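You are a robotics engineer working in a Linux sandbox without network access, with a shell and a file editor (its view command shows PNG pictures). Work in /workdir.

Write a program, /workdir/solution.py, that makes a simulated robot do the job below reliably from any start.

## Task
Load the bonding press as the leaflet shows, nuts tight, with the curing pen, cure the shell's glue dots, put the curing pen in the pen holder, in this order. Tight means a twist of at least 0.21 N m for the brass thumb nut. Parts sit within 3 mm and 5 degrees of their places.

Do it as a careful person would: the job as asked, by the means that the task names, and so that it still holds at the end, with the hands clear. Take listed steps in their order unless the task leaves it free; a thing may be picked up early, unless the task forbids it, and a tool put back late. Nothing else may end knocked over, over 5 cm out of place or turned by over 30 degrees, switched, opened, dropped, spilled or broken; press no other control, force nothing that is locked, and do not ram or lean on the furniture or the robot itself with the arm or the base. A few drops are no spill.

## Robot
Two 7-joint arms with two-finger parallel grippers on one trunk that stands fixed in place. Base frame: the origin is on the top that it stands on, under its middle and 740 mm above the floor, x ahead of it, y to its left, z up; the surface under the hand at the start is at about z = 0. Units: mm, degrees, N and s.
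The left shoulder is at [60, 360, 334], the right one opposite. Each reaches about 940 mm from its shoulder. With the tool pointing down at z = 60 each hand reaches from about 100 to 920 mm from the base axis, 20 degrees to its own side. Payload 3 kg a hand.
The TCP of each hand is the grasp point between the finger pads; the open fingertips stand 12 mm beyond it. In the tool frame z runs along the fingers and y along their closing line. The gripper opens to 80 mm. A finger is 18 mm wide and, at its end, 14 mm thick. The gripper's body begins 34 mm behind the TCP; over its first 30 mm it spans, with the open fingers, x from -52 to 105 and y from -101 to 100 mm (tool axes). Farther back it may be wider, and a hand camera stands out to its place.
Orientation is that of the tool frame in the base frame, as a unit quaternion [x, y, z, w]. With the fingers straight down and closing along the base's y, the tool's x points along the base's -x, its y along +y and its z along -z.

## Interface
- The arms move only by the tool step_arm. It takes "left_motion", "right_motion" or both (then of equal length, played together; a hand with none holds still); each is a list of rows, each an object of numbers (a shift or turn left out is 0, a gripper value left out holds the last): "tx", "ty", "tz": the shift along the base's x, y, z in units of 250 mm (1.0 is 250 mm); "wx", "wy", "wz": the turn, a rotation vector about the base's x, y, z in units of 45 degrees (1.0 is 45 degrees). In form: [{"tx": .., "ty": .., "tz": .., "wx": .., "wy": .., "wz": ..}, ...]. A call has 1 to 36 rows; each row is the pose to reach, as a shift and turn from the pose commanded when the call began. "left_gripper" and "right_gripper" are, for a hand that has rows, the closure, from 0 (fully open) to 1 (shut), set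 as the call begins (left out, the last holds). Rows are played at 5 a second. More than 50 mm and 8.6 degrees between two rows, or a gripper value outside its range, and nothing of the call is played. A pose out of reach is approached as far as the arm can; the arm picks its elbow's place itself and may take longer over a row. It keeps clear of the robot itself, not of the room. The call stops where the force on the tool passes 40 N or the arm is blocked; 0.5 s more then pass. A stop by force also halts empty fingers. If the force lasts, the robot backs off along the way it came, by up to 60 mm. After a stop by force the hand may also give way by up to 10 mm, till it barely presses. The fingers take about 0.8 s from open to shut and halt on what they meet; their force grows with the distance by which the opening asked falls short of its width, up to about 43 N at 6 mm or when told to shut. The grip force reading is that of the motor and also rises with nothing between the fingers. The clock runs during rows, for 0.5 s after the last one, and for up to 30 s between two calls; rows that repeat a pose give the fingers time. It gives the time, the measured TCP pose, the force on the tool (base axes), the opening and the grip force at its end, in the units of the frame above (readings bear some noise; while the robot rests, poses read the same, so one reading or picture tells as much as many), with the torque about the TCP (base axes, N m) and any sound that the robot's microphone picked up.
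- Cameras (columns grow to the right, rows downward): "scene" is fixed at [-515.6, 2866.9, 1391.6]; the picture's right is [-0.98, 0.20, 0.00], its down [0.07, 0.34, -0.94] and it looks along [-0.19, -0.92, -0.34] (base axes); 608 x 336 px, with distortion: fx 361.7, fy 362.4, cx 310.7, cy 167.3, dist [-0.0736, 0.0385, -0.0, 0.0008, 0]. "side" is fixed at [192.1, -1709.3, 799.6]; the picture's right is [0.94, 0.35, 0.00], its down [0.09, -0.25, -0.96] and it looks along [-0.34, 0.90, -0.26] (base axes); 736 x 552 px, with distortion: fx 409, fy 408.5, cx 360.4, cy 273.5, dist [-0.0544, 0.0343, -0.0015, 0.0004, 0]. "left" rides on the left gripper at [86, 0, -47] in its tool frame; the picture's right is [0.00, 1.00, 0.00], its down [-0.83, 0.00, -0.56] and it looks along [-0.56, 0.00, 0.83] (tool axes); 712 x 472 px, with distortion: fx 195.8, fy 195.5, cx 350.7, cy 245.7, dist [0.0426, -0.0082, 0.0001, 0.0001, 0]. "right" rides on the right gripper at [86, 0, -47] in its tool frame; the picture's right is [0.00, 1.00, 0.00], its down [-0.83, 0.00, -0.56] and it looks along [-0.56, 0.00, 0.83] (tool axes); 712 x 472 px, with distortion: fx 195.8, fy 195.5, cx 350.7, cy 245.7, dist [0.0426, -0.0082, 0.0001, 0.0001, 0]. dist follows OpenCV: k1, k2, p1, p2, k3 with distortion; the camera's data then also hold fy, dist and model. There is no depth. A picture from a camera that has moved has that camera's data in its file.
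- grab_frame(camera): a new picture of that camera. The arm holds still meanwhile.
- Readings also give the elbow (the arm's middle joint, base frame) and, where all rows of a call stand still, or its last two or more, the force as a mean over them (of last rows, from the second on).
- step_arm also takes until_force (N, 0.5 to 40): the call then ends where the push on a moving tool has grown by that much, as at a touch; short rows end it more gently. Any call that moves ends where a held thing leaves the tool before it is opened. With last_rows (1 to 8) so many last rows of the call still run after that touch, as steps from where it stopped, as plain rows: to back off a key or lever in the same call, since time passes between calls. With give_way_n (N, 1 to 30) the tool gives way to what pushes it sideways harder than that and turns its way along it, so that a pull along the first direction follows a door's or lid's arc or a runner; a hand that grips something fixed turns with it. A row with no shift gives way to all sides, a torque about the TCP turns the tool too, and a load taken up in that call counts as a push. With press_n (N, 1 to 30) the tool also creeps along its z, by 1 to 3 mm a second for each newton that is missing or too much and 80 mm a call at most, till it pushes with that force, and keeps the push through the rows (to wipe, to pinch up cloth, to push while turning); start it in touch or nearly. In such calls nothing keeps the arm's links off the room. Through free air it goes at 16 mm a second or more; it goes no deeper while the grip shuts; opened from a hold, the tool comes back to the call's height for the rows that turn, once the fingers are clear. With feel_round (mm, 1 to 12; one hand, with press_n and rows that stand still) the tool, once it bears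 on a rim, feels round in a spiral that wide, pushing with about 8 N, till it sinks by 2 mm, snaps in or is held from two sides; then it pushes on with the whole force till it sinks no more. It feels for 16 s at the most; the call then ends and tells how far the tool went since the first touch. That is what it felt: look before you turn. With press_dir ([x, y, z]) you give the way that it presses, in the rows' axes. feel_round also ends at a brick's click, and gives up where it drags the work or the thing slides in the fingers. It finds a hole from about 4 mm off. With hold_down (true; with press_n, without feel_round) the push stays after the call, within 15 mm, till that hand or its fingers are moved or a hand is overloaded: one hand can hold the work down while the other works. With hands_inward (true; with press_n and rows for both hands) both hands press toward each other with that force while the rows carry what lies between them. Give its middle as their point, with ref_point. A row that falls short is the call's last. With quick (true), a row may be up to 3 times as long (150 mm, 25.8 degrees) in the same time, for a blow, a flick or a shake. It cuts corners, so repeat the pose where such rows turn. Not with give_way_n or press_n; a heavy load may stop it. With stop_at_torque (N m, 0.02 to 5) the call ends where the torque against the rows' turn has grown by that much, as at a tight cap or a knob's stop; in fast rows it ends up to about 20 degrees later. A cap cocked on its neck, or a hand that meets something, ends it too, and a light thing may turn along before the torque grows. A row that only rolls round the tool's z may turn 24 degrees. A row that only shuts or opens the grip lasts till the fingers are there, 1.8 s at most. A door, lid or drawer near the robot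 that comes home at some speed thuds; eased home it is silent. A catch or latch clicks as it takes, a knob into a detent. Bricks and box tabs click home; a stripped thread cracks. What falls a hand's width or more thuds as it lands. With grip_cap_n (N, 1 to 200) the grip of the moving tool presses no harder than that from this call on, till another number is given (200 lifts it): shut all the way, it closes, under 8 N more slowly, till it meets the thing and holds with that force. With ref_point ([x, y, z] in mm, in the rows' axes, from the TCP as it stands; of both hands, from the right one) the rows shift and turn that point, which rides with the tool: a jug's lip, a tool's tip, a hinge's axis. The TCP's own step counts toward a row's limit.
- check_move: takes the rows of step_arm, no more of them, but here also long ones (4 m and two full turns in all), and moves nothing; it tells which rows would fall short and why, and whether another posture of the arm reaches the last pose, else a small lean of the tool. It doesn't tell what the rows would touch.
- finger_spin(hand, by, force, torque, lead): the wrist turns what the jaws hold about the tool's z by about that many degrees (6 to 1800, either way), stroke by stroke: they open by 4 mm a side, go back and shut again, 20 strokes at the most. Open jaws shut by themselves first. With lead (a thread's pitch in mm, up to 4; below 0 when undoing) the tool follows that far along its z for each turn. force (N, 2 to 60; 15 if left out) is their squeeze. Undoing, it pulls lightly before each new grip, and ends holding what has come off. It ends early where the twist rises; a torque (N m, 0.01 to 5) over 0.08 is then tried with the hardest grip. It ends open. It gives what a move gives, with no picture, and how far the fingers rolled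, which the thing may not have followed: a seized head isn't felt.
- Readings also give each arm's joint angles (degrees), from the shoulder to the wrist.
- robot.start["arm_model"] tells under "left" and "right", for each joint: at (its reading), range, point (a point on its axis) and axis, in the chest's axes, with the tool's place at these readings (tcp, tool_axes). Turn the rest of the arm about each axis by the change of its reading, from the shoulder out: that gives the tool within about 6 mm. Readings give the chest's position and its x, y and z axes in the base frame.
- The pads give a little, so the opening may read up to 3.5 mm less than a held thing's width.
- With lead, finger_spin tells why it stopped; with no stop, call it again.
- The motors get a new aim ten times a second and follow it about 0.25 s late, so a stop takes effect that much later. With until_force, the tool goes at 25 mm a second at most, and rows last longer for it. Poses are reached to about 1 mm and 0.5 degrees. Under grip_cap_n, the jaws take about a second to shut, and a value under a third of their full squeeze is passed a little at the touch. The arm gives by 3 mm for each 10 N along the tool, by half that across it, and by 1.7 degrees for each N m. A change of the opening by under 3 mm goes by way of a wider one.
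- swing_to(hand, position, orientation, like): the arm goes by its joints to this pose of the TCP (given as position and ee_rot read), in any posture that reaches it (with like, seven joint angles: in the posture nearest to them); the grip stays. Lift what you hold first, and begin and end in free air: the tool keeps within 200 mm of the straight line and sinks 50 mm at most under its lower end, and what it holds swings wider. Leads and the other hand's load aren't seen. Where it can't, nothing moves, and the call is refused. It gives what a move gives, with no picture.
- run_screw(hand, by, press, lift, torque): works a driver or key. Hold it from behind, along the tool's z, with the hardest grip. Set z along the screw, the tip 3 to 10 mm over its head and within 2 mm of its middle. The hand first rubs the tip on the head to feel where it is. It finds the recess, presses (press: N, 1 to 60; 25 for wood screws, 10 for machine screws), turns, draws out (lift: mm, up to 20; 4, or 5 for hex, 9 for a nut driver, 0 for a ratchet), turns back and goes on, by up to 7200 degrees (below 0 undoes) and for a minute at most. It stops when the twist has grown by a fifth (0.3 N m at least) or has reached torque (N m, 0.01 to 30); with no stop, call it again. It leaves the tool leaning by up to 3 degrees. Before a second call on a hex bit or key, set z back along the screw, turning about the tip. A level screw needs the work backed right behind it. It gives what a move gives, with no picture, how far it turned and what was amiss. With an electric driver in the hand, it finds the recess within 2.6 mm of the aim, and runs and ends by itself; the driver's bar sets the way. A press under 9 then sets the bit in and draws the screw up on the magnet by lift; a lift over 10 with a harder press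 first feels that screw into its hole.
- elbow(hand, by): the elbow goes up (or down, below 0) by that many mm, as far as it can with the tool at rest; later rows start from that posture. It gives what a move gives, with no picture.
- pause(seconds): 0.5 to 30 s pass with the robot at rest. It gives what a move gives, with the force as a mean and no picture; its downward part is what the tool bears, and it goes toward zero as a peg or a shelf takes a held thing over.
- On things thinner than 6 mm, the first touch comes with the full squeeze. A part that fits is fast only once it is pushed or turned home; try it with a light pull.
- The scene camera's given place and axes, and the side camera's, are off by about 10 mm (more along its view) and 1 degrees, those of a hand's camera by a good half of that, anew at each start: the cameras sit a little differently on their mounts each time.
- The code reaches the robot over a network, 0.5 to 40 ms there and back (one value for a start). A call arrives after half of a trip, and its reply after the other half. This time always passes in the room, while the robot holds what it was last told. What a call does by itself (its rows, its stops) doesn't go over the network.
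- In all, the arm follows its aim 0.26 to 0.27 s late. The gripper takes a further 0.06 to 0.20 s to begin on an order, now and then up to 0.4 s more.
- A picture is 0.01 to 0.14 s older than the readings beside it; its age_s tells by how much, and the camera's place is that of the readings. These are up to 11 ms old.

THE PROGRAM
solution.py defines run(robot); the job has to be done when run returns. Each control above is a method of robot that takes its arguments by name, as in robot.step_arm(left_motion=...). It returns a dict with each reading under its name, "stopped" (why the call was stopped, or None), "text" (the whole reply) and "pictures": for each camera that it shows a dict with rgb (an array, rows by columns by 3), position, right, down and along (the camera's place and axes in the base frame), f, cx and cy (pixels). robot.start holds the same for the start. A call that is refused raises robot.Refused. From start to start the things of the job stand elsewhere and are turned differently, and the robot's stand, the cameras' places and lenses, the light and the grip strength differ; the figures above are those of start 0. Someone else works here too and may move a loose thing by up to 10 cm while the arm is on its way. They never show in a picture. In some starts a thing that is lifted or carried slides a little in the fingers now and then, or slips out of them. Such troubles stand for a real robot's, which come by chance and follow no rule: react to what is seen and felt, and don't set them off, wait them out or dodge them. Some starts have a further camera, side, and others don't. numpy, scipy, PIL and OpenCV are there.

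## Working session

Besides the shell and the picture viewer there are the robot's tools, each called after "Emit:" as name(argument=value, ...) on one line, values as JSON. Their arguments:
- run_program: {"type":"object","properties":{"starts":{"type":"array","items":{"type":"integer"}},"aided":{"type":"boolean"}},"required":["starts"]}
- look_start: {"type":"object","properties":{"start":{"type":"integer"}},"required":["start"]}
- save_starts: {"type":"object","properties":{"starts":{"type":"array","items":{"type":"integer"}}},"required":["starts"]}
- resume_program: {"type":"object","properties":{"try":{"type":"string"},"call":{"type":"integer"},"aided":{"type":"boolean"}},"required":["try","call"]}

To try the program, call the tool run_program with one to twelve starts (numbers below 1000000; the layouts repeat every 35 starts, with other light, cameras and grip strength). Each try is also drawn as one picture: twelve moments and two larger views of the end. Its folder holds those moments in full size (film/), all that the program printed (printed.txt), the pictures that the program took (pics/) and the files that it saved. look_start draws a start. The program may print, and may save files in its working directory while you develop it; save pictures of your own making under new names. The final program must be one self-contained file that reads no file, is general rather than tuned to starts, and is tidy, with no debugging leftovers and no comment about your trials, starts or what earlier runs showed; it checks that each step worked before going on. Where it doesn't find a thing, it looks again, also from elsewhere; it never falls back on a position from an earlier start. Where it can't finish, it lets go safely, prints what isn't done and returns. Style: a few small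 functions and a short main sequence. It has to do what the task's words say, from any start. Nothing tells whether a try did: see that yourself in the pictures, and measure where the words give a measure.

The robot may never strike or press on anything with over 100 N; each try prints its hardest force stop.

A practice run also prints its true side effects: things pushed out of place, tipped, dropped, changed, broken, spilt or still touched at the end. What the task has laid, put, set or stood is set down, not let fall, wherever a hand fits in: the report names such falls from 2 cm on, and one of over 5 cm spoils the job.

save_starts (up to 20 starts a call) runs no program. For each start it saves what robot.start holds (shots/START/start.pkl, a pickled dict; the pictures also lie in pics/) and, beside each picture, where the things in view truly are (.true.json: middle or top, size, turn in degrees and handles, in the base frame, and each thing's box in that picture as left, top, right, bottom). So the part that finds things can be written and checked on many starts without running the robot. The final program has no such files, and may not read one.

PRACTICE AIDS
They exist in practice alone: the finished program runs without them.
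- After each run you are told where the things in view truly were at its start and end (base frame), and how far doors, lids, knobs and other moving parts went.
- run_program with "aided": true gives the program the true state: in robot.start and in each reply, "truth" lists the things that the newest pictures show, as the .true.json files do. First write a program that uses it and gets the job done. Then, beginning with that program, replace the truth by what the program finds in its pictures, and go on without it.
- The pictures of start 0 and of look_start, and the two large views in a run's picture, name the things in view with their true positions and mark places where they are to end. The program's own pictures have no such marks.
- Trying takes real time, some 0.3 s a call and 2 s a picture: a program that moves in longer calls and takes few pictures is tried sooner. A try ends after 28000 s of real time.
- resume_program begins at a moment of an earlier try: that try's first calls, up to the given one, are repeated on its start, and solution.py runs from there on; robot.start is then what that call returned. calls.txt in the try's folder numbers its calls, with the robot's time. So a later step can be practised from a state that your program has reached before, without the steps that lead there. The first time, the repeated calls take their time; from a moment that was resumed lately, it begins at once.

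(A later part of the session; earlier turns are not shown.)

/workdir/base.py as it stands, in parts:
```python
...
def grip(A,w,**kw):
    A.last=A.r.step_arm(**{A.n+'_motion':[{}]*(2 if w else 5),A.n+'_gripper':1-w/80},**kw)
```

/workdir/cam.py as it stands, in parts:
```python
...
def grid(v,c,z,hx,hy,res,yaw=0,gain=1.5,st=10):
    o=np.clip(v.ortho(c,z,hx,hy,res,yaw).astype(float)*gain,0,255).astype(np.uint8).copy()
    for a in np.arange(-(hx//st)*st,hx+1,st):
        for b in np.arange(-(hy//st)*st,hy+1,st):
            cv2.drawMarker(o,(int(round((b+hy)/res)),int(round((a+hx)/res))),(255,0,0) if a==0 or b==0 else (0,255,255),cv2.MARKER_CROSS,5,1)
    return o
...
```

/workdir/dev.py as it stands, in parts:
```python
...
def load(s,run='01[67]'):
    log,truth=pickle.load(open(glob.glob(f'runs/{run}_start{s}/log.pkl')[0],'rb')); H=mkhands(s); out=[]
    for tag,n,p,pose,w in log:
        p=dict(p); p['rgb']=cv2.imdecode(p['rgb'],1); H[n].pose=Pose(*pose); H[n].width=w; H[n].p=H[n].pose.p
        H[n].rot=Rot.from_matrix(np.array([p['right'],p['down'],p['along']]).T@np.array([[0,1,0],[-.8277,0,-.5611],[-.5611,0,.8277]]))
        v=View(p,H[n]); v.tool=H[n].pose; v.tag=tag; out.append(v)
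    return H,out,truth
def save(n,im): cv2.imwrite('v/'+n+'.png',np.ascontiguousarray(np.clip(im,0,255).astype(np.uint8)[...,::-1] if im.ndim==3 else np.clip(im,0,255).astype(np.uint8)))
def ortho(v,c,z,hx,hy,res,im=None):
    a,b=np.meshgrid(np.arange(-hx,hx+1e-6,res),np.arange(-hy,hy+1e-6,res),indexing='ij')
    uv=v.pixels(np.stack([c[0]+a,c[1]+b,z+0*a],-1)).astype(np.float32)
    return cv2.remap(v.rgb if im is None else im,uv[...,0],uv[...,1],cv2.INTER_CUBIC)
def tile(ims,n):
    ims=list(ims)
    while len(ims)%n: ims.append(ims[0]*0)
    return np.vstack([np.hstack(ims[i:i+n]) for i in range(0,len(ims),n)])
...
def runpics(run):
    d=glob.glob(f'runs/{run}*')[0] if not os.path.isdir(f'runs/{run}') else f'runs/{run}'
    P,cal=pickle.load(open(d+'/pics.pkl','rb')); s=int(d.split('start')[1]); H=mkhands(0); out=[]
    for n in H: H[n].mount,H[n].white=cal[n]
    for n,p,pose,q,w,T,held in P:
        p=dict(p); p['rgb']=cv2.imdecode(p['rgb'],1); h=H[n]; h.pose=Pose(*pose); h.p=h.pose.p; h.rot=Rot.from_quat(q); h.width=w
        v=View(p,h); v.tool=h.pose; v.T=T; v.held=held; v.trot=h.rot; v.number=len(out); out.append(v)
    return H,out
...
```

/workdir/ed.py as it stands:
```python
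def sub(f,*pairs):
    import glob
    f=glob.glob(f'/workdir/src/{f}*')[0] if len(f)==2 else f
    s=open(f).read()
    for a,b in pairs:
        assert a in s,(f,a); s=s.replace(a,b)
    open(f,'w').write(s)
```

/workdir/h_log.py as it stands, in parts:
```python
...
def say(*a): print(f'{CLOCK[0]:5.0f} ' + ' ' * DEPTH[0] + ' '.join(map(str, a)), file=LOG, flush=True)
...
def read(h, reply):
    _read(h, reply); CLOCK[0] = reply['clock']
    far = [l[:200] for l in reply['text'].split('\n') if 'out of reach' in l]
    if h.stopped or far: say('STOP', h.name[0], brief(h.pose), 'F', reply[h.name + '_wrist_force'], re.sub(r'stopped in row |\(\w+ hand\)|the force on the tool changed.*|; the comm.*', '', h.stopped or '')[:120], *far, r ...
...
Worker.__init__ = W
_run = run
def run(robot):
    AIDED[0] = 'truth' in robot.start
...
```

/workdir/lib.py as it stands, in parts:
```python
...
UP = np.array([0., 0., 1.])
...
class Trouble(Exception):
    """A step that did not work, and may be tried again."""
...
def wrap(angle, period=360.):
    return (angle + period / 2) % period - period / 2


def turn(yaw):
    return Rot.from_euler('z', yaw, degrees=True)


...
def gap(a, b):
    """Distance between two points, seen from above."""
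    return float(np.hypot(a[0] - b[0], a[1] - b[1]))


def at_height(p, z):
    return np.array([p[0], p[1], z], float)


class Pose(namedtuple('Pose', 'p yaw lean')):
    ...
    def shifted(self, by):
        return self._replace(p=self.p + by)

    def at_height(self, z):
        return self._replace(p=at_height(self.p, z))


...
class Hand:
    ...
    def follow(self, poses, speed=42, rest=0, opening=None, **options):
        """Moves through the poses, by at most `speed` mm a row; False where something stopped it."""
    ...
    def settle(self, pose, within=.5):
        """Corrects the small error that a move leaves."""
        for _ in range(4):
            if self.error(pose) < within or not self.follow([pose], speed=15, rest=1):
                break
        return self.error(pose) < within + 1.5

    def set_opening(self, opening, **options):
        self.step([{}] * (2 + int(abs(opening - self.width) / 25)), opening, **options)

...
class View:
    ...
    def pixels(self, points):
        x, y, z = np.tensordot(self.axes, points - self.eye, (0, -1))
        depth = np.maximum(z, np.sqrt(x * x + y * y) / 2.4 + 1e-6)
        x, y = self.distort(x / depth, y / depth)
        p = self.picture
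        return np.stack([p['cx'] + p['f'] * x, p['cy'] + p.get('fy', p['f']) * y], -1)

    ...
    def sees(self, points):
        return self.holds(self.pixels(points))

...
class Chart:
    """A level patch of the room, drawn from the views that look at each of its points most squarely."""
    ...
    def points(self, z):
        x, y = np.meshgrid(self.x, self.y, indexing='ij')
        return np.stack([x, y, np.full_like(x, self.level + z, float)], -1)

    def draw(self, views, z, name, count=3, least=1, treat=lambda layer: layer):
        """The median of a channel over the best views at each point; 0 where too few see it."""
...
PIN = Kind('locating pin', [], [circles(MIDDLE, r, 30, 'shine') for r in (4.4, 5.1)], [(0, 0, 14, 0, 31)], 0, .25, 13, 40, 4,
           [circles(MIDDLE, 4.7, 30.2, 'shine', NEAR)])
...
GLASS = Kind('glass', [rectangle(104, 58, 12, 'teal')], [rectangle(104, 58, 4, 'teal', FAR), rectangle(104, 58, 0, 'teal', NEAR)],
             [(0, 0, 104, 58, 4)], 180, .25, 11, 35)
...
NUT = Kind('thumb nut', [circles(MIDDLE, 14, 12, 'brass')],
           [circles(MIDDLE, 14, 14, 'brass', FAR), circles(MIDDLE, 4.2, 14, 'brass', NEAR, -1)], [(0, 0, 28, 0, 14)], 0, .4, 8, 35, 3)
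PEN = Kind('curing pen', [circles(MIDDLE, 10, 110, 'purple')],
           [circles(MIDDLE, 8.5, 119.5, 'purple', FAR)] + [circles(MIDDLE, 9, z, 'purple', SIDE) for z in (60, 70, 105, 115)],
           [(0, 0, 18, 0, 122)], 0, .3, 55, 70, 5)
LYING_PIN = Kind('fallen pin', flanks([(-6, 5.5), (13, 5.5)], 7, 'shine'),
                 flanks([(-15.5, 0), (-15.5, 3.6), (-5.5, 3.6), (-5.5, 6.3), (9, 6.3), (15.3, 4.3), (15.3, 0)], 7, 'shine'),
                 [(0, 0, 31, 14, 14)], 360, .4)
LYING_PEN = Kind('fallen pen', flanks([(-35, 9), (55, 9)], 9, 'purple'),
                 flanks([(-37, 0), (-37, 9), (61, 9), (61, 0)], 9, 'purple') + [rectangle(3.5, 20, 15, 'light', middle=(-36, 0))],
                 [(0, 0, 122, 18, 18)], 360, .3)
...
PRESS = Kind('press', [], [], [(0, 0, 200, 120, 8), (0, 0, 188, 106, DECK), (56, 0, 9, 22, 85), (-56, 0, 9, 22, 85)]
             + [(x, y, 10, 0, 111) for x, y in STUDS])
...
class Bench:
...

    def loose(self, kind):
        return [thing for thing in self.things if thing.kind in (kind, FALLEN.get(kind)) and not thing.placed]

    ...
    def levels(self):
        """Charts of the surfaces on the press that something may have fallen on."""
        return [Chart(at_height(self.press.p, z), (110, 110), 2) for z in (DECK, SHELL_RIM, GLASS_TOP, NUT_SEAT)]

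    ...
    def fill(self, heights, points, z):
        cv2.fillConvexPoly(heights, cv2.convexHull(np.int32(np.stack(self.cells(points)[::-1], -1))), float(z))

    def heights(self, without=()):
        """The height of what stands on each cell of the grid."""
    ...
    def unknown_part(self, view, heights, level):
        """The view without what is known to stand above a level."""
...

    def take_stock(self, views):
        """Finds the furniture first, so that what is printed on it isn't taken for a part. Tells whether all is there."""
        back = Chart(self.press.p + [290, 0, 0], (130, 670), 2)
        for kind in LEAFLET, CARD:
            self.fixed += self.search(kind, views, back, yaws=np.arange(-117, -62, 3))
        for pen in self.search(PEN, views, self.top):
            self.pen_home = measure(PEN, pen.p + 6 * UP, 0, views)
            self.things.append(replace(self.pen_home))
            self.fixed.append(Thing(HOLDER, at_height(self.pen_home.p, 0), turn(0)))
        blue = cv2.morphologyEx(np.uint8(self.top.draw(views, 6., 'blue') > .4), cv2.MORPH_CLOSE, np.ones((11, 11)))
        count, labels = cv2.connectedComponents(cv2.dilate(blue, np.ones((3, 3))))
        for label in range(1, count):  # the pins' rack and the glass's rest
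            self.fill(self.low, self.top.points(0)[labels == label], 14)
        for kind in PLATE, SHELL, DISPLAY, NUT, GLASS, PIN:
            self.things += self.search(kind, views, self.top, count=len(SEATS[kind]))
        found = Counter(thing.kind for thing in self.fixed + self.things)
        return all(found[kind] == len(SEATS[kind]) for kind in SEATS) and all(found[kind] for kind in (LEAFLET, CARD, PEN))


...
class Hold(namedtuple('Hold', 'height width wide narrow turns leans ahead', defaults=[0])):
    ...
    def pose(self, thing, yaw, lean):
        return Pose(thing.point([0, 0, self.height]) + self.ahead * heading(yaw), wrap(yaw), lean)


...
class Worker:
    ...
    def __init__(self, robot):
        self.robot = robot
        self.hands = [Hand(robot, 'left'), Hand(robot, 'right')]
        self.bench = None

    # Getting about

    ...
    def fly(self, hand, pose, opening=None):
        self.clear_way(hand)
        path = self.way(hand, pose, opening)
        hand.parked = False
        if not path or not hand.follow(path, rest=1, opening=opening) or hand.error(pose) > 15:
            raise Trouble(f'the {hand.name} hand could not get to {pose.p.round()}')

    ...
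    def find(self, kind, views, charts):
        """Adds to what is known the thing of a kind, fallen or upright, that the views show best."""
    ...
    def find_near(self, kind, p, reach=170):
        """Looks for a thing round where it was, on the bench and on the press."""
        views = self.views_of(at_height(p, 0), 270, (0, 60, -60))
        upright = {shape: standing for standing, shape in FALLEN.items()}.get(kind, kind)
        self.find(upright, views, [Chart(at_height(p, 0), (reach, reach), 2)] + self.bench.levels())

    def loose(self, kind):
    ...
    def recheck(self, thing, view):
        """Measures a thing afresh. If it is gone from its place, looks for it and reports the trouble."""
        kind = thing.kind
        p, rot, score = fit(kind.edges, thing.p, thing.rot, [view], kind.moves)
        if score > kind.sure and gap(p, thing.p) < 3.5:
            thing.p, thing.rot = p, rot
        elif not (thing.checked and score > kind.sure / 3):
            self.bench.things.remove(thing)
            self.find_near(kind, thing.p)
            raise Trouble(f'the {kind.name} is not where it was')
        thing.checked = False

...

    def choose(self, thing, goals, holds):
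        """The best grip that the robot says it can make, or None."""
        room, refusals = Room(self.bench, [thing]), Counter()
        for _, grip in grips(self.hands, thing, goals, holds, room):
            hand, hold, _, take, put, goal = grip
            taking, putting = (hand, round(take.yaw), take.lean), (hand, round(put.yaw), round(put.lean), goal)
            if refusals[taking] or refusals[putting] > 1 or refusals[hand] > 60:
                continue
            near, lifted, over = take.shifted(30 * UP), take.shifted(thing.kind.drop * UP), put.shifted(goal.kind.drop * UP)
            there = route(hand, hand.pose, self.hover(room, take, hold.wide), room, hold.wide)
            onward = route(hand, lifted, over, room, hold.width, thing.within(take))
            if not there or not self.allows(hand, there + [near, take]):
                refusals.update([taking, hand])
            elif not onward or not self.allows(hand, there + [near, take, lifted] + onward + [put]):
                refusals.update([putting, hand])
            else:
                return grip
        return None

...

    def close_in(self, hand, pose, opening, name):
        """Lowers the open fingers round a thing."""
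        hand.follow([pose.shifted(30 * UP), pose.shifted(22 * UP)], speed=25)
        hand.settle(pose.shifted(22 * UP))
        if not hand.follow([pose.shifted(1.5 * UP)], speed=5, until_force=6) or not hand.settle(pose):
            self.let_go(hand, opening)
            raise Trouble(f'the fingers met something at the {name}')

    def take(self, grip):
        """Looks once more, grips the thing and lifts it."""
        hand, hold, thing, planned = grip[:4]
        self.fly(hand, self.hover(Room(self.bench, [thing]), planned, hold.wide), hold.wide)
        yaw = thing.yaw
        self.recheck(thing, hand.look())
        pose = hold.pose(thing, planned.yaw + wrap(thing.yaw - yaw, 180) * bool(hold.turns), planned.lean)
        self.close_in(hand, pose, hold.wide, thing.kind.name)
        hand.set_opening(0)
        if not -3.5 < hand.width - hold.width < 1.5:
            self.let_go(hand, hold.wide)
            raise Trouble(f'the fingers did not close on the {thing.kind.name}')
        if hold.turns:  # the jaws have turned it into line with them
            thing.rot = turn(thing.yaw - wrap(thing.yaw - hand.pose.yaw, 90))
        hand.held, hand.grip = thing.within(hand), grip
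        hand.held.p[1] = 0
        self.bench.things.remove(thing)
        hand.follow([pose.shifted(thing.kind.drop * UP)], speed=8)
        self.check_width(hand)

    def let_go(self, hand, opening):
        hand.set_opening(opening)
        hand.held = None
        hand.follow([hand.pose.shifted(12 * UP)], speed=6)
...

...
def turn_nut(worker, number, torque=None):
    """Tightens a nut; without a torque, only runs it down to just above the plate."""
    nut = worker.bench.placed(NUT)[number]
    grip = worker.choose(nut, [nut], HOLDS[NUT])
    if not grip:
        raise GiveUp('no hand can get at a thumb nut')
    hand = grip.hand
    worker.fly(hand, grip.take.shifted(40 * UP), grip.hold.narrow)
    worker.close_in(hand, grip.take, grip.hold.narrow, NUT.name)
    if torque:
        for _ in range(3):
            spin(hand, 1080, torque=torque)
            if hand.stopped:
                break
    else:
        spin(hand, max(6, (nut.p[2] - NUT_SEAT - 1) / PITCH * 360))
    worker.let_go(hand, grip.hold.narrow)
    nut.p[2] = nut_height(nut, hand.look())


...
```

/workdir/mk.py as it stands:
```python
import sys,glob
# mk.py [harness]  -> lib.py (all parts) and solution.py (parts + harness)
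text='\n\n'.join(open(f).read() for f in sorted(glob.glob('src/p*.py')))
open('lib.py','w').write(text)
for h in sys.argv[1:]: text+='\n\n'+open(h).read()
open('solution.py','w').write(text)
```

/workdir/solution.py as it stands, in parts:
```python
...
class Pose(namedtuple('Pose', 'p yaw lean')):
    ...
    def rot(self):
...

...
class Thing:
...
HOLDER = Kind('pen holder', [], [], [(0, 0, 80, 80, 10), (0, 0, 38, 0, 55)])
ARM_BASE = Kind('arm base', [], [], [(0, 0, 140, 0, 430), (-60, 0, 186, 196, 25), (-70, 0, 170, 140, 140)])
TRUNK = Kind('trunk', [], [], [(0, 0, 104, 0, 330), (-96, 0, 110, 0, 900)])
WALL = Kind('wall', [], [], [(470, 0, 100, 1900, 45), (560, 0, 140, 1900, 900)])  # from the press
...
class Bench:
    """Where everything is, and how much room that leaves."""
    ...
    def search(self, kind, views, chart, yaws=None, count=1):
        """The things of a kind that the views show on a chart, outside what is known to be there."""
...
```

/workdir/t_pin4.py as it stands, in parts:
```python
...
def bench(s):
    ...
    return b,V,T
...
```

```bash
cd /workdir && python - <<'E'
from ed import sub
sub('p3',("[(0, 0, 140, 0, 430), (-60","[(0, 0, 140, 0, 430), (0, 0, 168, 0, 2), (-60"),("[(0, 0, 104, 0, 330), (-96","[(0, 0, 104, 0, 330), (0, 0, 124, 0, 2), (-96"))
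sub('h_log.py',("_run = run\n","""KN = {k.name: k for k in list(globals().values()) if isinstance(k, Kind)}
def pack(t): return t and (t.kind.name, t.p, t.rot.as_quat(), t.score, t.mark, t.placed)
def unpack(x): return x and Thing(KN[x[0]], np.array(x[1]), Rot.from_quat(x[2]), *x[3:])
_retry = retry; COUNT = [0]; RESUME = None
def retry(w, *a):
    n = COUNT[0]; COUNT[0] += 1
    if RESUME:
        if n < RESUME[1]: return
        if n == RESUME[1]:
            fixed, things, home, low, hs = pickle.load(open(f'{RESUME[0]}/state{n}.pkl', 'rb'))
            w.bench = b = Bench(unpack(fixed[0]), w.hands); b.fixed[5:] = map(unpack, fixed[5:]); b.things = list(map(unpack, things)); b.pen_home = unpack(home); b.low = low.astype(np.float32)
            for h, x in zip(w.hands, hs): h.mount, h.white, h.parked = x
    if w.bench:
        b = w.bench; say('STATE', n, 'clock', CLOCK[0])
        pickle.dump((list(map(pack, b.fixed)), list(map(pack, b.things)), pack(b.pen_home), b.low.astype(np.uint8), [(h.mount, h.white, h.parked) for h in w.hands]), open(f'state{n}.pkl', 'wb'))
    return _retry(w, *a)
_run = run
"""))
E
cat > res.py <<'E'
# res.py RUN STEP [harness...]: builds solution.py to resume at that step, prints the call number
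import sys,glob,re,os
d=glob.glob(f'/workdir/runs/{sys.argv[1]}*')[0]; n=int(sys.argv[2])
clock=float(re.search(rf'STATE {n} clock (\S+)',open(d+'/log.txt').read())[1])
calls=[l.split() for l in open(d+'/calls.txt') if l[0].isdigit()]
c=min((c for c in calls if c[3] in('step_arm','finger_spin','pause')),key=lambda c:abs(float(c[1])-clock))
os.system('python mk.py h_log.py '+' '.join(sys.argv[3:])); open('solution.py','a').write(f'\nRESUME = {d!r}, {n}\n'); print(os.path.basename(d),clock,c)
E
python mk.py h_log.py
```

```text
(no output)
```

Emit:
run_program(starts=[2], aided=true)

```text
start 2: the program ran to its end; ended at 462 s after 362 calls; force stops 1, the hardest at 40 N; side effects: none; picture: runs/026_start2/film.png
truly, at the start (base frame, mm): locating pin middle [346.0, 423.0, 16.0], turned -41.0 degrees; locating pin middle [458.0, -27.0, 16.0], turned -25.0 degrees; locating pin middle [448.0, -94.0, 16.0], turned 165.0 degrees; grey cover shell middle [419.0, 109.0, 7.0], turned -164.0 degrees; green display middle [372.0, 306.0, 5.0], turned 90.0 degrees; cover glass middle [443.0, 226.0, 16.0], turned -94.0 degrees; black pressure plate middle [458.0, -380.0, 23.0], turned -86.0 degrees; brass thumb nut middle [475.0, -183.0, 7.0], turned -135.0 degrees; brass thumb nut middle [334.0, -330.0, 7.0], turned -105.0 degrees; curing pen middle [390.0, -420.0, 67.0], turned -90.0 degrees; pen holder top [390.0, -420.0, 6.0], turned -90.0 degrees; leaflet middle [619.0, -6.0, 133.0], turned -87.0 degrees
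truly, at the end (base frame, mm): locating pin middle [238.0, -86.0, 70.0], turned 169.0 degrees; locating pin middle [312.0, -14.0, 70.0], turned -70.0 degrees; locating pin middle [238.0, -14.0, 70.0], turned -179.0 degrees; locating pin middle [312.0, -86.0, 70.0], turned 59.0 degrees; grey cover shell middle [275.0, -50.0, 71.0], turned -90.0 degrees; green display middle [275.0, -50.0, 72.0], turned 90.0 degrees; cover glass middle [398.0, 188.0, 2.0], turned -93.0 degrees; black pressure plate middle [458.0, -380.0, 23.0], turned -86.0 degrees; brass thumb nut middle [475.0, -183.0, 7.0], turned -135.0 degrees; brass thumb nut middle [334.0, -330.0, 7.0], turned -105.0 degrees; curing pen middle [390.0, -420.0, 67.0], turned -90.0 degrees; pen holder top [390.0, -420.0, 6.0], turned -90.0 degrees
Trying again: the fingers met something at the glass
Trying again: the fingers met something at the glass
Trying again: the fingers met something at the glass
Trying again: the fingers met something at the glass
Trying again: the fingers met something at the glass
Trying again: the fingers met something at the glass
Trying again: the fingers met something at the glass
Trying again: the fingers met something at the glass
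Stopped, since it kept going wrong. Not done: loading a glass, loading a pressure plate, starting the first nut, running it down, starting the second nut, tightening a nut, tightening a nut, tightening a nut, curing the glue dots
```

```bash
cd /workdir; ./lg 026 "load_part display" | head -50; head -12 runs/026*/prof.txt | cut -c1-150 | tail -5; sed -n '/load_part glass/,$p' runs/020*/log.txt | head -40 | cut -c1-170
```

```text
  296 load_part display
  296  choose <display [371.6 306.3   0. ] y90.0 s0.48 m0.67> [<display [274.6 -49.8  67. ] y90.0>] [ ]
  296   -> [l w44 (371.6,306.3,16.0 y-90 l0)->(274.6,-49.8,83.0 y-90 l-0)] 
  300    ->  <display [371.5 306.    0. ] y90.2 s0.48 m0.67>TRUE[372.0, 306.0, 5.0] y90.0 t0 z[0.0, 9.0]
  314   ->  width 24.9
  314  aim left <display [274.6 -49.8  67. ] y90.0>
  314   -> -89.96 
  318  lower left <display [274.6 -49.8  67. ] y90.0>
  318    ->  #38 w24.9 held [ 0.2  0.  16. ] centre [272.2 -50.2 107.2] TRUE[272.0, -50.0, 107.0] y91.0 t0 z[102.0, 112.0]
  321   -> True (274.7,-49.9,90.0 y-90 l-0) F[-0.8, -0.4, -0.4]
  325  is_seated <display [274.6 -49.8  67. ] y90.0> #39
  325   -> True [[0.  0.5 0. ] 0.00 0.40]TRUE[275.0, -50.0, 72.0] y90.0 t0 z[67.0, 76.0]
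  325 STATE 7 clock 324.8
  325 load_part glass
  325  choose <glass [443.  225.8  13.4] y86.2 t1.1 s0.44 m0.53> [<glass [274.6 -49.8  77. ] y90.0>] [ ]
  325  choose <glass [443.  225.8  13.4] y86.2 t1.1 s0.44 m0.53> [<glass [380.  355.1   0. ] y135.0> <glass [380.  355.1   0. ] y90.0> <glass [380.  355.1   0. ] y0.0> <glass [410.  115.1   
  325  slide <glass [443.  225.8  13.4] y86.2 t1.1 s0.44 m0.53> [-53.6 -45.    0. ]
  329    ->  <glass [443.3 226.   13.4] y86.2 t1.1 s0.44 m0.53>TRUE[443.0, 226.0, 16.0] y-94.0 t0 z[14.0, 18.0]
  334   STOP l (434.7,215.6,30.3 y-4 l0) F [-0.1, -0.7, -0.1] 10 :  
  340   find_near glass [405.8 194.5  13.4]
  350     -> [<glass [397.8 188.1   1.4] y86.7 t2.7 s0.37 m0.53>] 
  366   -> True 
  366  choose <glass [397.6 188.    0.6] y86.6 t0.9 s0.39 m0.00> [<glass [274.6 -49.8  77. ] y90.0>] [ ]
  366   -> [l w76 (397.7,188.0,13.4 y-93 l0)->(274.8,-49.8,89.8 y-90 l0)] 
  370    ->  <glass [397.9 188.3   0.6] y86.6 t0.9 s0.39 m0.00>TRUE[398.0, 188.0, 2.0] y-93.0 t0 z[0.0, 4.0]
  377   STOP l (398.5,189.3,26.0 y-93 l0) F [0.6, -1.0, 0.8] 4 :  
  380   !! take the fingers met something at the glass
  380  !! load_part the fingers met something at the glass
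  380 load_part glass
  380  choose <glass [397.9 188.3   0.6] y86.6 t0.9 s0.39 m0.00> [<glass [274.6 -49.8  77. ] y90.0>] [ ]
  380   -> [l w76 (398.1,188.3,13.4 y-93 l0)->(274.8,-49.8,89.8 y-90 l0)] 
  381    ->  <glass [397.6 188.5   0.6] y86.6 t0.9 s0.39 m0.00>TRUE[398.0, 188.0, 2.0] y-93.0 t0 z[0.0, 4.0]
  388   STOP l (397.2,189.0,25.9 y-93 l0) F [0.1, 1.2, 0.9] 4 :  
  391   !! take the fingers met something at the glass
  391  !! load_part the fingers met something at the glass
  391 load_part glass
  391  choose <glass [397.6 188.5   0.6] y86.6 t0.9 s0.39 m0.00> [<glass [274.6 -49.8  77. ] y90.0>] [ ]
  391   -> [l w76 (397.7,188.5,13.4 y-93 l0)->(274.8,-49.8,89.8 y-90 l0)] 
  393    ->  <glass [397.7 188.6   0.6] y86.4 t0.9 s0.39 m0.00>TRUE[398.0, 188.0, 2.0] y-93.0 t0 z[0.0, 4.0]
  398   STOP l (398.5,187.8,26.3 y-93 l0) F [-0.7, -0.8, 1.5] 4 :  
  401   !! take the fingers met something at the glass
  401  !! load_part the fingers met something at the glass
  401 load_part glass
  401  choose <glass [397.7 188.6   0.6] y86.4 t0.9 s0.39 m0.00> [<glass [274.6 -49.8  77. ] y90.0>] [ ]
  401   -> [l w76 (397.9,188.6,13.4 y-94 l0)->(274.8,-49.8,89.8 y-90 l0)] 
  402    ->  <glass [397.6 188.2   0.6] y86.6 t0.9 s0.39 m0.00>TRUE[398.0, 188.0, 2.0] y-93.0 t0 z[0.0, 4.0]
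  409   STOP l (398.0,188.7,26.1 y-93 l0) F [-0.3, 0.4, 0.7] 4 :  
  412   !! take the fingers met something at the glass
  412  !! load_part the fingers met something at the glass
  412 load_part glass
        8    0.001    0.000  390.743   48.843 solution.py:1431(retry)
        8    0.000    0.000  390.725   48.841 solution.py:1339(retry)
    97/15    0.006    0.000  390.724   26.048 solution.py:1388(g)
```

```bash
cd /workdir && python - <<'E'
from dev import *
H,V=runpics('026'); print(len(V))
fx,th,home,low,hs=pickle.load(open('runs/026_start2/state7.pkl','rb'))
b=Bench(Thing(PRESS,fx[0][1],turn(90)),list(H.values()))
ims=[]
for v in (V[40],V[-9],V[-8],V[-1]):
    im=v.rgb.copy()
    pts=b.grid.points(14)[low>0][::3]
    for u in v.pixels(pts)[v.sees(pts)]: im[int(u[1]),int(u[0])]=(255,0,0)
    ims.append(im)
save('a',tile(ims,2))
E
```

```text
54
```

View /workdir/v/a.png

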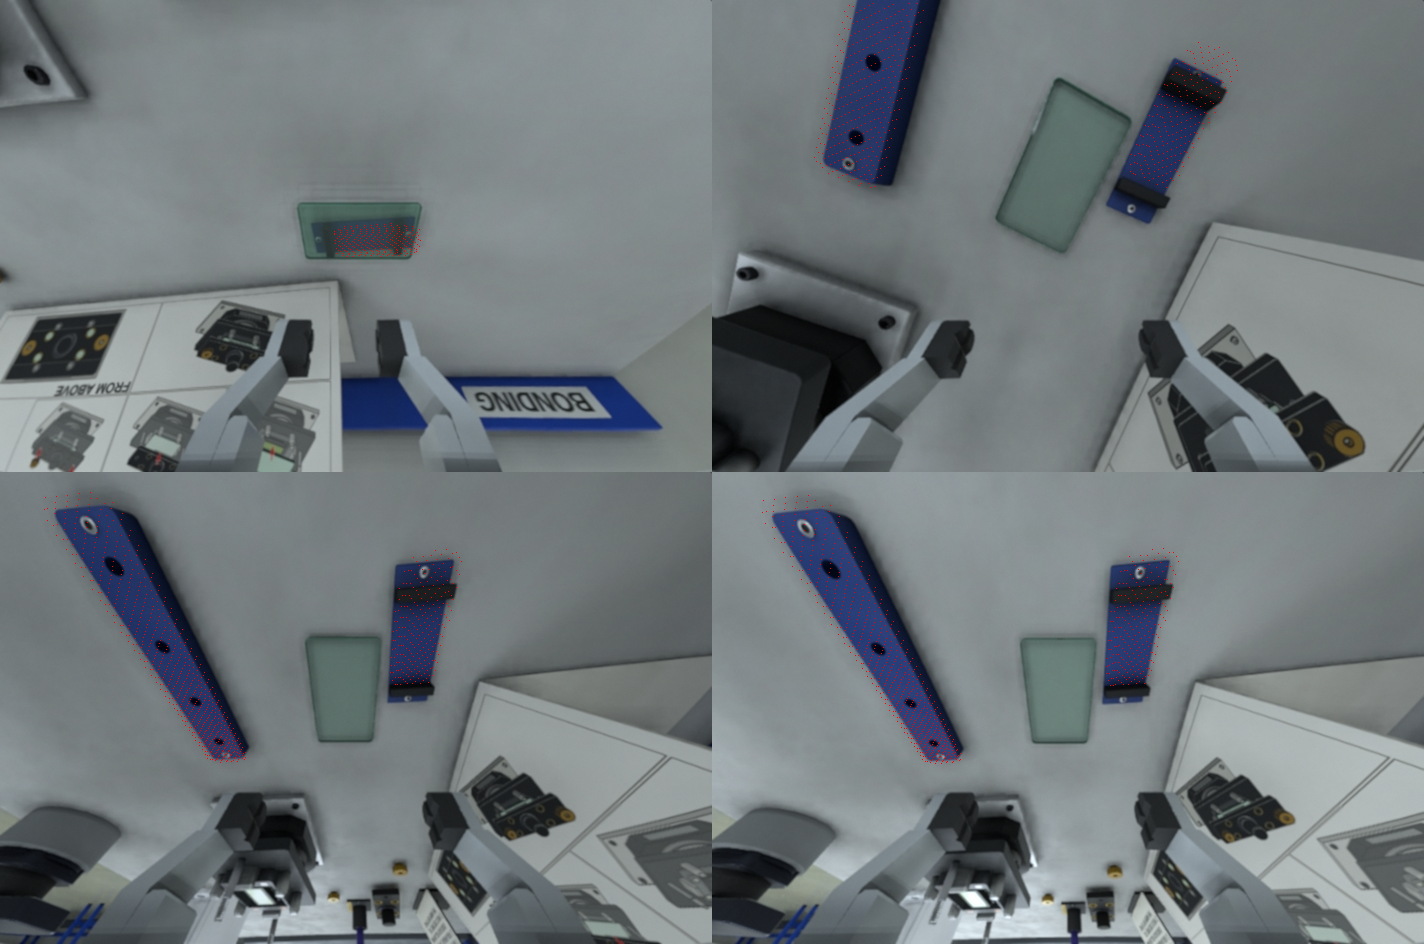

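```bash
cd /workdir && python - <<'E'
from ed import sub
sub('p3',("""        blue = cv2.morphologyEx(np.uint8(self.top.draw(views, 6., 'blue') > .4), cv2.MORPH_CLOSE, np.ones((11, 11)))
        count, labels = cv2.connectedComponents(cv2.dilate(blue, np.ones((3, 3))))
        for label in range(1, count):  # the pins' rack and the glass's rest
            self.fill(self.low, self.top.points(0)[labels == label], 14)
""","""        self.note_racks(views, self.top)
"""),
("""    def take_stock(self""","""    def note_racks(self, views, chart):
        \"\"\"Marks the blue rack and the glass's rest as obstacles.\"\"\"
        points = chart.points(0)
        blue = (chart.draw(views, 6., 'blue') > .4) & (points[..., 0] < self.top.x[-1] - 30)
        blue = cv2.morphologyEx(np.uint8(blue), cv2.MORPH_CLOSE, np.ones((11, 11)))
        count, labels = cv2.connectedComponents(cv2.dilate(blue, np.ones((3, 3))))
        for label in range(1, count):
            self.fill(self.low, points[labels == label], 14)

    def take_stock(self"""))
sub('p5',("""        self.find(upright, views, [Chart(at_height(p, 0), (reach, reach), 2)] + self.bench.levels())
""","""        chart = Chart(at_height(p, 0), (reach, reach), 2)
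        if kind is GLASS and views:
            self.bench.note_racks(views, chart)
        self.find(upright, views, [chart] + self.bench.levels())
"""),
("""        self.bench = None
""","""        self.bench = None
        self.failed = []  # the poses at which the fingers did not get hold of a thing
"""),
("""            if refusals[taking] or refusals[putting] > 1 or refusals[hand] > 60:
                continue
""","""            if refusals[taking] or refusals[putting] > 1 or refusals[hand] > 60 or self.has_failed(take):
                continue
"""),
("""    def choose(self""","""    def has_failed(self, pose):
        return sum(gap(pose.p, other.p) < 4 and abs(wrap(pose.yaw - other.yaw, 180)) < 25 for other in self.failed) > 1

    def choose(self"""),
("""    def close_in(self, hand, pose, opening, name):
        \"\"\"Lowers the open fingers round a thing.\"\"\"
        hand.follow([pose.shifted(30 * UP), pose.shifted(22 * UP)], speed=25)
        hand.settle(pose.shifted(22 * UP))
        if not hand.follow([pose.shifted(1.5 * UP)], speed=5, until_force=6) or not hand.settle(pose):
            self.let_go(hand, opening)
            raise Trouble(f'the fingers met something at the {name}')
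""","""    def close_on(self, hand, pose, hold):
        \"\"\"Lowers the open fingers round a thing and shuts them; False, with the hand clear again, if they miss it.\"\"\"
        hand.follow([pose.shifted(30 * UP), pose.shifted(22 * UP)], speed=25)
        hand.settle(pose.shifted(22 * UP))
        if hand.follow([pose.shifted(1.5 * UP)], speed=5, until_force=6) and hand.settle(pose):
            hand.set_opening(0)
            if -3.5 < hand.width - hold.width < 1.5:
                return True
        self.let_go(hand, hold.wide)
        self.failed.append(pose)
        return False
"""),
("""        self.close_in(hand, pose, hold.wide, thing.kind.name)
        hand.set_opening(0)
        if not -3.5 < hand.width - hold.width < 1.5:
            self.let_go(hand, hold.wide)
            raise Trouble(f'the fingers did not close on the {thing.kind.name}')
""","""        if not self.close_on(hand, pose, hold):
            self.find_again(thing)
            raise Trouble(f'the fingers did not get hold of the {thing.kind.name}')
"""),
("""            self.bench.things.remove(thing)
            self.find_near(kind, thing.p)
            raise""","""            self.find_again(thing)
            raise"""),
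("""                self.bench.things.remove(thing)
                self.find_near(thing.kind, thing.p + shift * .7)
""","""                self.find_again(thing, shift * .7)
"""),
("""    def loose(self, kind):
""","""    def find_again(self, thing, shift=0):
        self.bench.things.remove(thing)
        self.find_near(thing.kind, thing.p + shift)

    def loose(self, kind):
"""))
sub('p6',("""    worker.fly(hand, grip.take.shifted(40 * UP), grip.hold.narrow)
    worker.close_in(hand, grip.take, grip.hold.narrow, NUT.name)
""","""    worker.fly(hand, grip.take.shifted(40 * UP), grip.hold.wide)
    if not worker.close_on(hand, grip.take, grip.hold):
        raise Trouble('the fingers did not get hold of a thumb nut')
"""))
E
python res.py 026 7
```

```text
026_start2 324.8 ['236', '324.8', 's', 'step_arm']
```

Emit:
resume_program(try="026_start2", call=236, aided=true)

```text
start 2: the program ran to its end; ended at 721 s after 239 calls; force stops 3, the hardest at 46 N; side effects: bp glass is still touched; picture: runs/027_start2/film.png
truly, at the start (base frame, mm): locating pin middle [346.0, 423.0, 16.0], turned -41.0 degrees; locating pin middle [458.0, -27.0, 16.0], turned -25.0 degrees; locating pin middle [448.0, -94.0, 16.0], turned 165.0 degrees; grey cover shell middle [419.0, 109.0, 7.0], turned -164.0 degrees; green display middle [372.0, 306.0, 5.0], turned 90.0 degrees; cover glass middle [443.0, 226.0, 16.0], turned -94.0 degrees; black pressure plate middle [458.0, -380.0, 23.0], turned -86.0 degrees; brass thumb nut middle [475.0, -183.0, 7.0], turned -135.0 degrees; brass thumb nut middle [334.0, -330.0, 7.0], turned -105.0 degrees; curing pen middle [390.0, -420.0, 67.0], turned -90.0 degrees; pen holder top [390.0, -420.0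, 6.0], turned -90.0 degrees; leaflet middle [619.0, -6.0, 133.0], turned -87.0 degrees
truly, at the end (base frame, mm): locating pin middle [51.0, -72.0, 7.0], turned -159.0 degrees; locating pin middle [312.0, -14.0, 70.0], turned -75.0 degrees; locating pin middle [42.0, -15.0, 7.0], turned 157.0 degrees; locating pin middle [312.0, -86.0, 70.0], turned 105.0 degrees; grey cover shell middle [225.0, -25.0, 71.0], turned -84.0 degrees; green display middle [372.0, 306.0, 5.0], turned 90.0 degrees; cover glass middle [270.0, 725.0, 375.0], turned 60.0 degrees; black pressure plate middle [458.0, -380.0, 23.0], turned -86.0 degrees; brass thumb nut middle [475.0, -183.0, 7.0], turned -135.0 degrees; brass thumb nut middle [334.0, -330.0, 7.0], turned -105.0 degrees; curing pen middle [390.0, -420.0, 67.0], turned -90.0 degrees; pen holder top [390.0, -420.0, 6.0], turned -90.0 degrees
Trying again: the glass would not go into its place
Trying again: the glass would not go into its place
Trying again: the glass would not go into its place
Trying again: the left hand cannot bring the glass there
Trying again: the left hand cannot bring the glass there
Trying again: the left hand cannot bring the glass there
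Trying again: the left hand cannot bring the glass there
Trying again: the left hand cannot bring the glass there
Stopped, since it kept going wrong. Not done: loading a glass, loading a pressure plate, starting the first nut, running it down, starting the second nut, tightening a nut, tightening a nut, tightening a nut, curing the glue dots
```

```bash
cd /workdir; ./lg 027 "load_part glass" | grep -v "check_hold\|#" | head -70
```

```text
  323 load_part glass
  323  choose <glass [443.  225.8  13.4] y86.2 t1.1 s0.44 m0.53> [<glass [274.6 -49.8  77. ] y90.0>] [ ]
  323  choose <glass [443.  225.8  13.4] y86.2 t1.1 s0.44 m0.53> [<glass [380.  355.1   0. ] y135.0> <glass [380.  355.1   0. ] y90.0> <glass [380.  355.1   0. ] y0.0> <glass [410.  115.1   
  323  slide <glass [443.  225.8  13.4] y86.2 t1.1 s0.44 m0.53> [-53.6 -45.    0. ]
  328    ->  <glass [443.6 225.8  13.4] y86.2 t1.1 s0.44 m0.53>TRUE[443.0, 226.0, 16.0] y-94.0 t0 z[14.0, 18.0]
  334   STOP l (434.6,215.8,30.1 y-4 l0) F [0.2, -0.9, 1.0] 11 :  
  336   STOP l (423.1,206.7,28.9 y-4 l-0) F [-1.8, 0.5, 0.1] 9 : the force on the tool passed its limit at 40 N (the readings are from after the stop) 
  337   find_near glass [406.1 194.3  13.4]
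  347     -> [<glass [427.8 218.1  11. ] y90.0 t18.5 s0.46 m0.63>] 
  366   -> True 
  366  slide <glass [427.8 218.2  10.5] y89.9 t19.0 s0.48 m0.00> [-60.   0.   0.]
  373    ->  <glass [426.8 218.1  10.5] y89.8 t19.0 s0.48 m0.00>TRUE[426.0, 218.0, 12.0] y-90.0 t21 z[0.0, 24.0]
  378   STOP l (417.6,218.2,26.6 y-0 l0) F [0.0, 0.6, 0.6] 10 :  
  384   find_near glass [384.8 218.1  10.5]
  395     -> [<glass [377.8 218.1   1.8] y90.4 t1.2 s0.34 m0.49>] 
  408   -> True 
  408  choose <glass [377.7 218.3   0.6] y90.4 t1.2 s0.34 m0.00> [<glass [274.6 -49.8  77. ] y90.0>] [ ]
  408   -> [l w76 (377.9,218.2,13.4 y-90 l0)->(274.8,-49.8,89.8 y-90 l-0)] 
  412    ->  <glass [377.6 218.7   0.6] y90.5 t1.2 s0.34 m0.00>TRUE[378.0, 218.0, 2.0] y-90.0 t0 z[0.0, 4.0]
  424   ->  width 57.1
  424  aim left <glass [274.6 -49.8  77. ] y90.0>
  424   -> -89.96 
  427  lower left <glass [274.6 -49.8  77. ] y90.0>
  433   STOP l (274.7,-50.0,99.0 y-90 l-0) F [-0.4, -0.1, 0.8] 3 :  
  443   -> False (278.3,-42.2,100.3 y-90 l-0) F[-2.9, -1.0, 6.8]
  444  lower left <glass [274.6 -49.8  77. ] y90.0>
  450   STOP l (275.0,-50.0,99.6 y-90 l0) F [-0.2, -0.8, 0.4] 2 :  
  467   -> False (276.9,-49.4,97.3 y-90 l0) F[-1.5, -0.3, 7.3]
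  469  lower left <glass [274.6 -49.8  77. ] y90.0>
  475   STOP l (275.2,-50.3,97.1 y-90 l0) F [0.9, 0.8, 0.7] 4 :  
  489   -> False (277.7,-41.5,98.5 y-91 l-0) F[-2.0, -1.4, 7.1]
  491  !! load_part the glass would not go into its place
  491 put_back left
  491  aim left <glass [377.6 218.7   0.6] y90.5 s0.34 m0.00>
  491   -> -89.51 
  494  lower left <glass [377.6 218.7   0.6] y90.5 s0.34 m0.00>
  500   STOP l (377.9,219.1,20.5 y-89 l0) F [-0.5, 0.3, -1.0] 3 :  
  500   -> False (377.9,219.1,20.5 y-89 l0) F[-0.5, 0.3, -1.0]
  502  lower left <glass [377.6 218.7   0.6] y90.5 s0.34 m0.00>
  508   STOP l (376.4,218.6,19.5 y-89 l0) F [-0.1, 0.5, -1.0] 3 :  
  508   -> False (376.4,218.6,19.5 y-89 l0) F[-0.1, 0.5, -1.0]
  509  lower left <glass [377.6 218.7   0.6] y90.5 s0.34 m0.00>
  516   STOP l (376.8,219.1,13.1 y-90 l0) F [0.5, 0.0, -0.5] 3 :  
  516   -> True (376.8,219.1,13.1 y-90 l0) F[0.5, 0.0, -0.5]
  519 load_part glass
  519  choose <glass [377.6 218.7   0.6] y90.5 s0.34 m0.00> [<glass [274.6 -49.8  77. ] y90.0>] [ ]
  519   -> [l w76 (377.6,218.7,13.4 y-90 l0)->(274.6,-49.8,89.8 y-90 l-0)] 
  521    ->  <glass [376.7 217.8   0.6] y89.8 s0.34 m0.00>TRUE[377.0, 218.0, 2.0] y-90.0 t0 z[0.0, 4.0]
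  535   ->  width 57.4
  535  aim left <glass [274.6 -49.8  77. ] y90.0>
  535   -> -89.96 
  538  lower left <glass [274.6 -49.8  77. ] y90.0>
  545   STOP l (274.7,-50.0,96.6 y-90 l0) F [0.2, 0.5, 0.8] 4 :  
  562   -> False (273.1,-50.5,96.0 y-91 l0) F[2.4, -3.4, 7.2]
  563  lower left <glass [274.6 -49.8  77. ] y90.0>
  570   STOP l (275.2,-50.3,96.6 y-90 l0) F [-0.4, -1.3, 0.2] 4 :  
  587   -> False (273.2,-50.2,96.4 y-92 l0) F[-1.0, -3.1, 6.9]
  588  lower left <glass [274.6 -49.8  77. ] y90.0>
  594   STOP l (274.5,-50.9,96.4 y-90 l0) F [0.2, -1.1, -0.1] 3 :  
  612   -> False (278.3,-46.4,97.2 y-91 l0) F[0.3, 0.1, 6.8]
  613  !! load_part the glass would not go into its place
  613 put_back left
  613  aim left <glass [376.7 217.8   0.6] y89.7 s0.34 m0.00>
  613   -> 269.67 
  616  lower left <glass [376.7 217.8   0.6] y89.7 s0.34 m0.00>
  623   STOP l (376.2,217.6,14.5 y-91 l1) F [-0.4, 0.4, -1.0] 5 :  
  623   -> True (376.2,217.6,14.5 y-91 l1) F[-0.4, 0.4, -1.0]
  626 load_part glass
  626  choose <glass [376.7 217.8   0.6] y89.7 s0.34 m0.00> [<glass [274.6 -49.8  77. ] y90.0>] [ ]
  626   -> [l w76 (376.7,217.8,13.4 y-90 l0)->(274.6,-49.8,89.8 y-90 l-0)] 
```

```bash
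cd /workdir && python mk.py h_log.py && cat > t_ly.py <<'E'
from dev import *
import lib
lib.MARK=.05
K={k.name:k for k in vars(lib).values() if isinstance(k,Kind)}
def cases():
  for s in (10,14,17):
    H,V=runpics(f'023_start{s}'); fx,low=pickle.load(open(f'runs/023_start{s}/bench.pkl','rb'))
    T=[Thing(K[n],p,Rot.from_quat(q)) for n,p,q in fx]; b=Bench(T[0],list(H.values())); b.fixed=T; b.low=low
    for name,t,g,vs,cs,known in pickle.load(open(f'runs/023_start{s}/drops.pkl','rb')):
        if name not in (PIN.name,PEN.name): continue
        b.things=[Thing(K[n],p,Rot.from_quat(q)) for n,p,q in known]
        yield s,b,name,t,g,[V[k] for k in vs],[V[k] for k in cs]
if __name__=='__main__':
  ims=[]
  for s,b,name,t,g,vs,cs in cases():
        c=np.array(t['centre'])
        print(s,name,c,'tilt',t['tilt'],'yaw',t['yaw'])
        for kind in ((PIN,LYING_PIN) if name==PIN.name else (PEN,LYING_PEN)):
            t0=time.time(); b.search(kind,vs,Chart(g,(170,170),2))
            print('   ',kind.name,' '.join(f"{'T' if gap(x.p,c)<8 else 'f'}{x.mark:.2f}/{x.score:.2f}" for x in b.log),f'{time.time()-t0:.1f}s')
        if name==PIN.name and t['tilt']>45:
            hs=b.heights()
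            r=[ortho(v,c,7,30,30,.3) for v in (vs+cs)[:5]]; r+=[r[0]*0]*(5-len(r)); ims+=r+[ortho(b.unknown_part(vs[0],hs,0),c,7,30,30,.3)]
  save('a',tile(ims,6))
E
python t_ly.py
```

```text
10 locating pin [ 294. -135.    7.] tilt 90 yaw 153.0
    locating pin T0.72/0.40 f0.14/0.09 f0.14/0.09 0.4s
    fallen pin T1.13/0.37 f0.47/0.25 f0.53/0.00 1.0s
10 locating pin [467. -34.  16.] tilt 0 yaw 178.0
    locating pin T0.89/0.98 f0.16/0.11 f0.14/0.07 0.4s
    fallen pin f0.48/0.08 f0.64/0.00 f0.55/0.00 0.8s
10 locating pin [418.  65.   7.] tilt 90 yaw -166.0
    locating pin f0.85/0.32 f0.45/0.21 f0.09/0.06 0.3s
    fallen pin T1.43/0.33 f0.85/0.00 f0.71/0.00 0.8s
10 locating pin [ 484. -185.    7.] tilt 90 yaw 75.0
    locating pin T0.66/0.48 f0.63/0.40 f0.16/0.10 0.4s
    fallen pin T2.34/0.50 f0.76/0.00 f0.57/0.00 0.8s
10 curing pen [366. 118.  61.] tilt 0 yaw -46.0
    curing pen T0.74/0.72 0.2s
    fallen pen f0.38/0.10 T0.28/0.09 2.0s
14 locating pin [ 428. -174.    7.] tilt 90 yaw -103.0
    locating pin T0.25/0.40 f0.18/0.12 f0.15/0.07 0.4s
    fallen pin T2.44/0.67 f0.75/0.00 1.0s
14 locating pin [302.  74.   7.] tilt 90 yaw -72.0
    locating pin T0.62/0.28 f0.12/0.10 f0.12/0.09 0.3s
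    fallen pin T1.10/0.53 f0.45/0.00 f0.44/0.00 0.8s
14 locating pin [460.  79.  16.] tilt 0 yaw 25.0
    locating pin T0.89/0.99 f0.20/0.11 f0.12/0.06 0.4s
    fallen pin f0.55/0.19 f0.75/0.00 f0.58/0.00 0.8s
14 locating pin [516. 271.   7.] tilt 90 yaw -129.0
    locating pin T0.70/0.42 f0.12/0.09 f0.07/0.04 0.4s
    fallen pin T1.74/0.65 f0.43/0.00 1.0s
14 curing pen [476. -96.  61.] tilt 0 yaw -33.0
    curing pen T0.82/0.75 0.2s
    fallen pen f0.26/0.12 f0.26/0.11 1.7s
17 locating pin [459. 145.   7.] tilt 90 yaw 164.0
    locating pin f0.89/0.40 f0.12/0.09 f0.07/0.05 0.4s
    fallen pin T0.57/0.34 f0.70/0.00 f0.63/0.00 0.9s
17 curing pen [444. -65.   9.] tilt 90 yaw -117.0
    curing pen f0.36/0.14 f0.23/0.13 f0.07/0.02 0.3s
    fallen pen T0.70/0.52 1.7s
```

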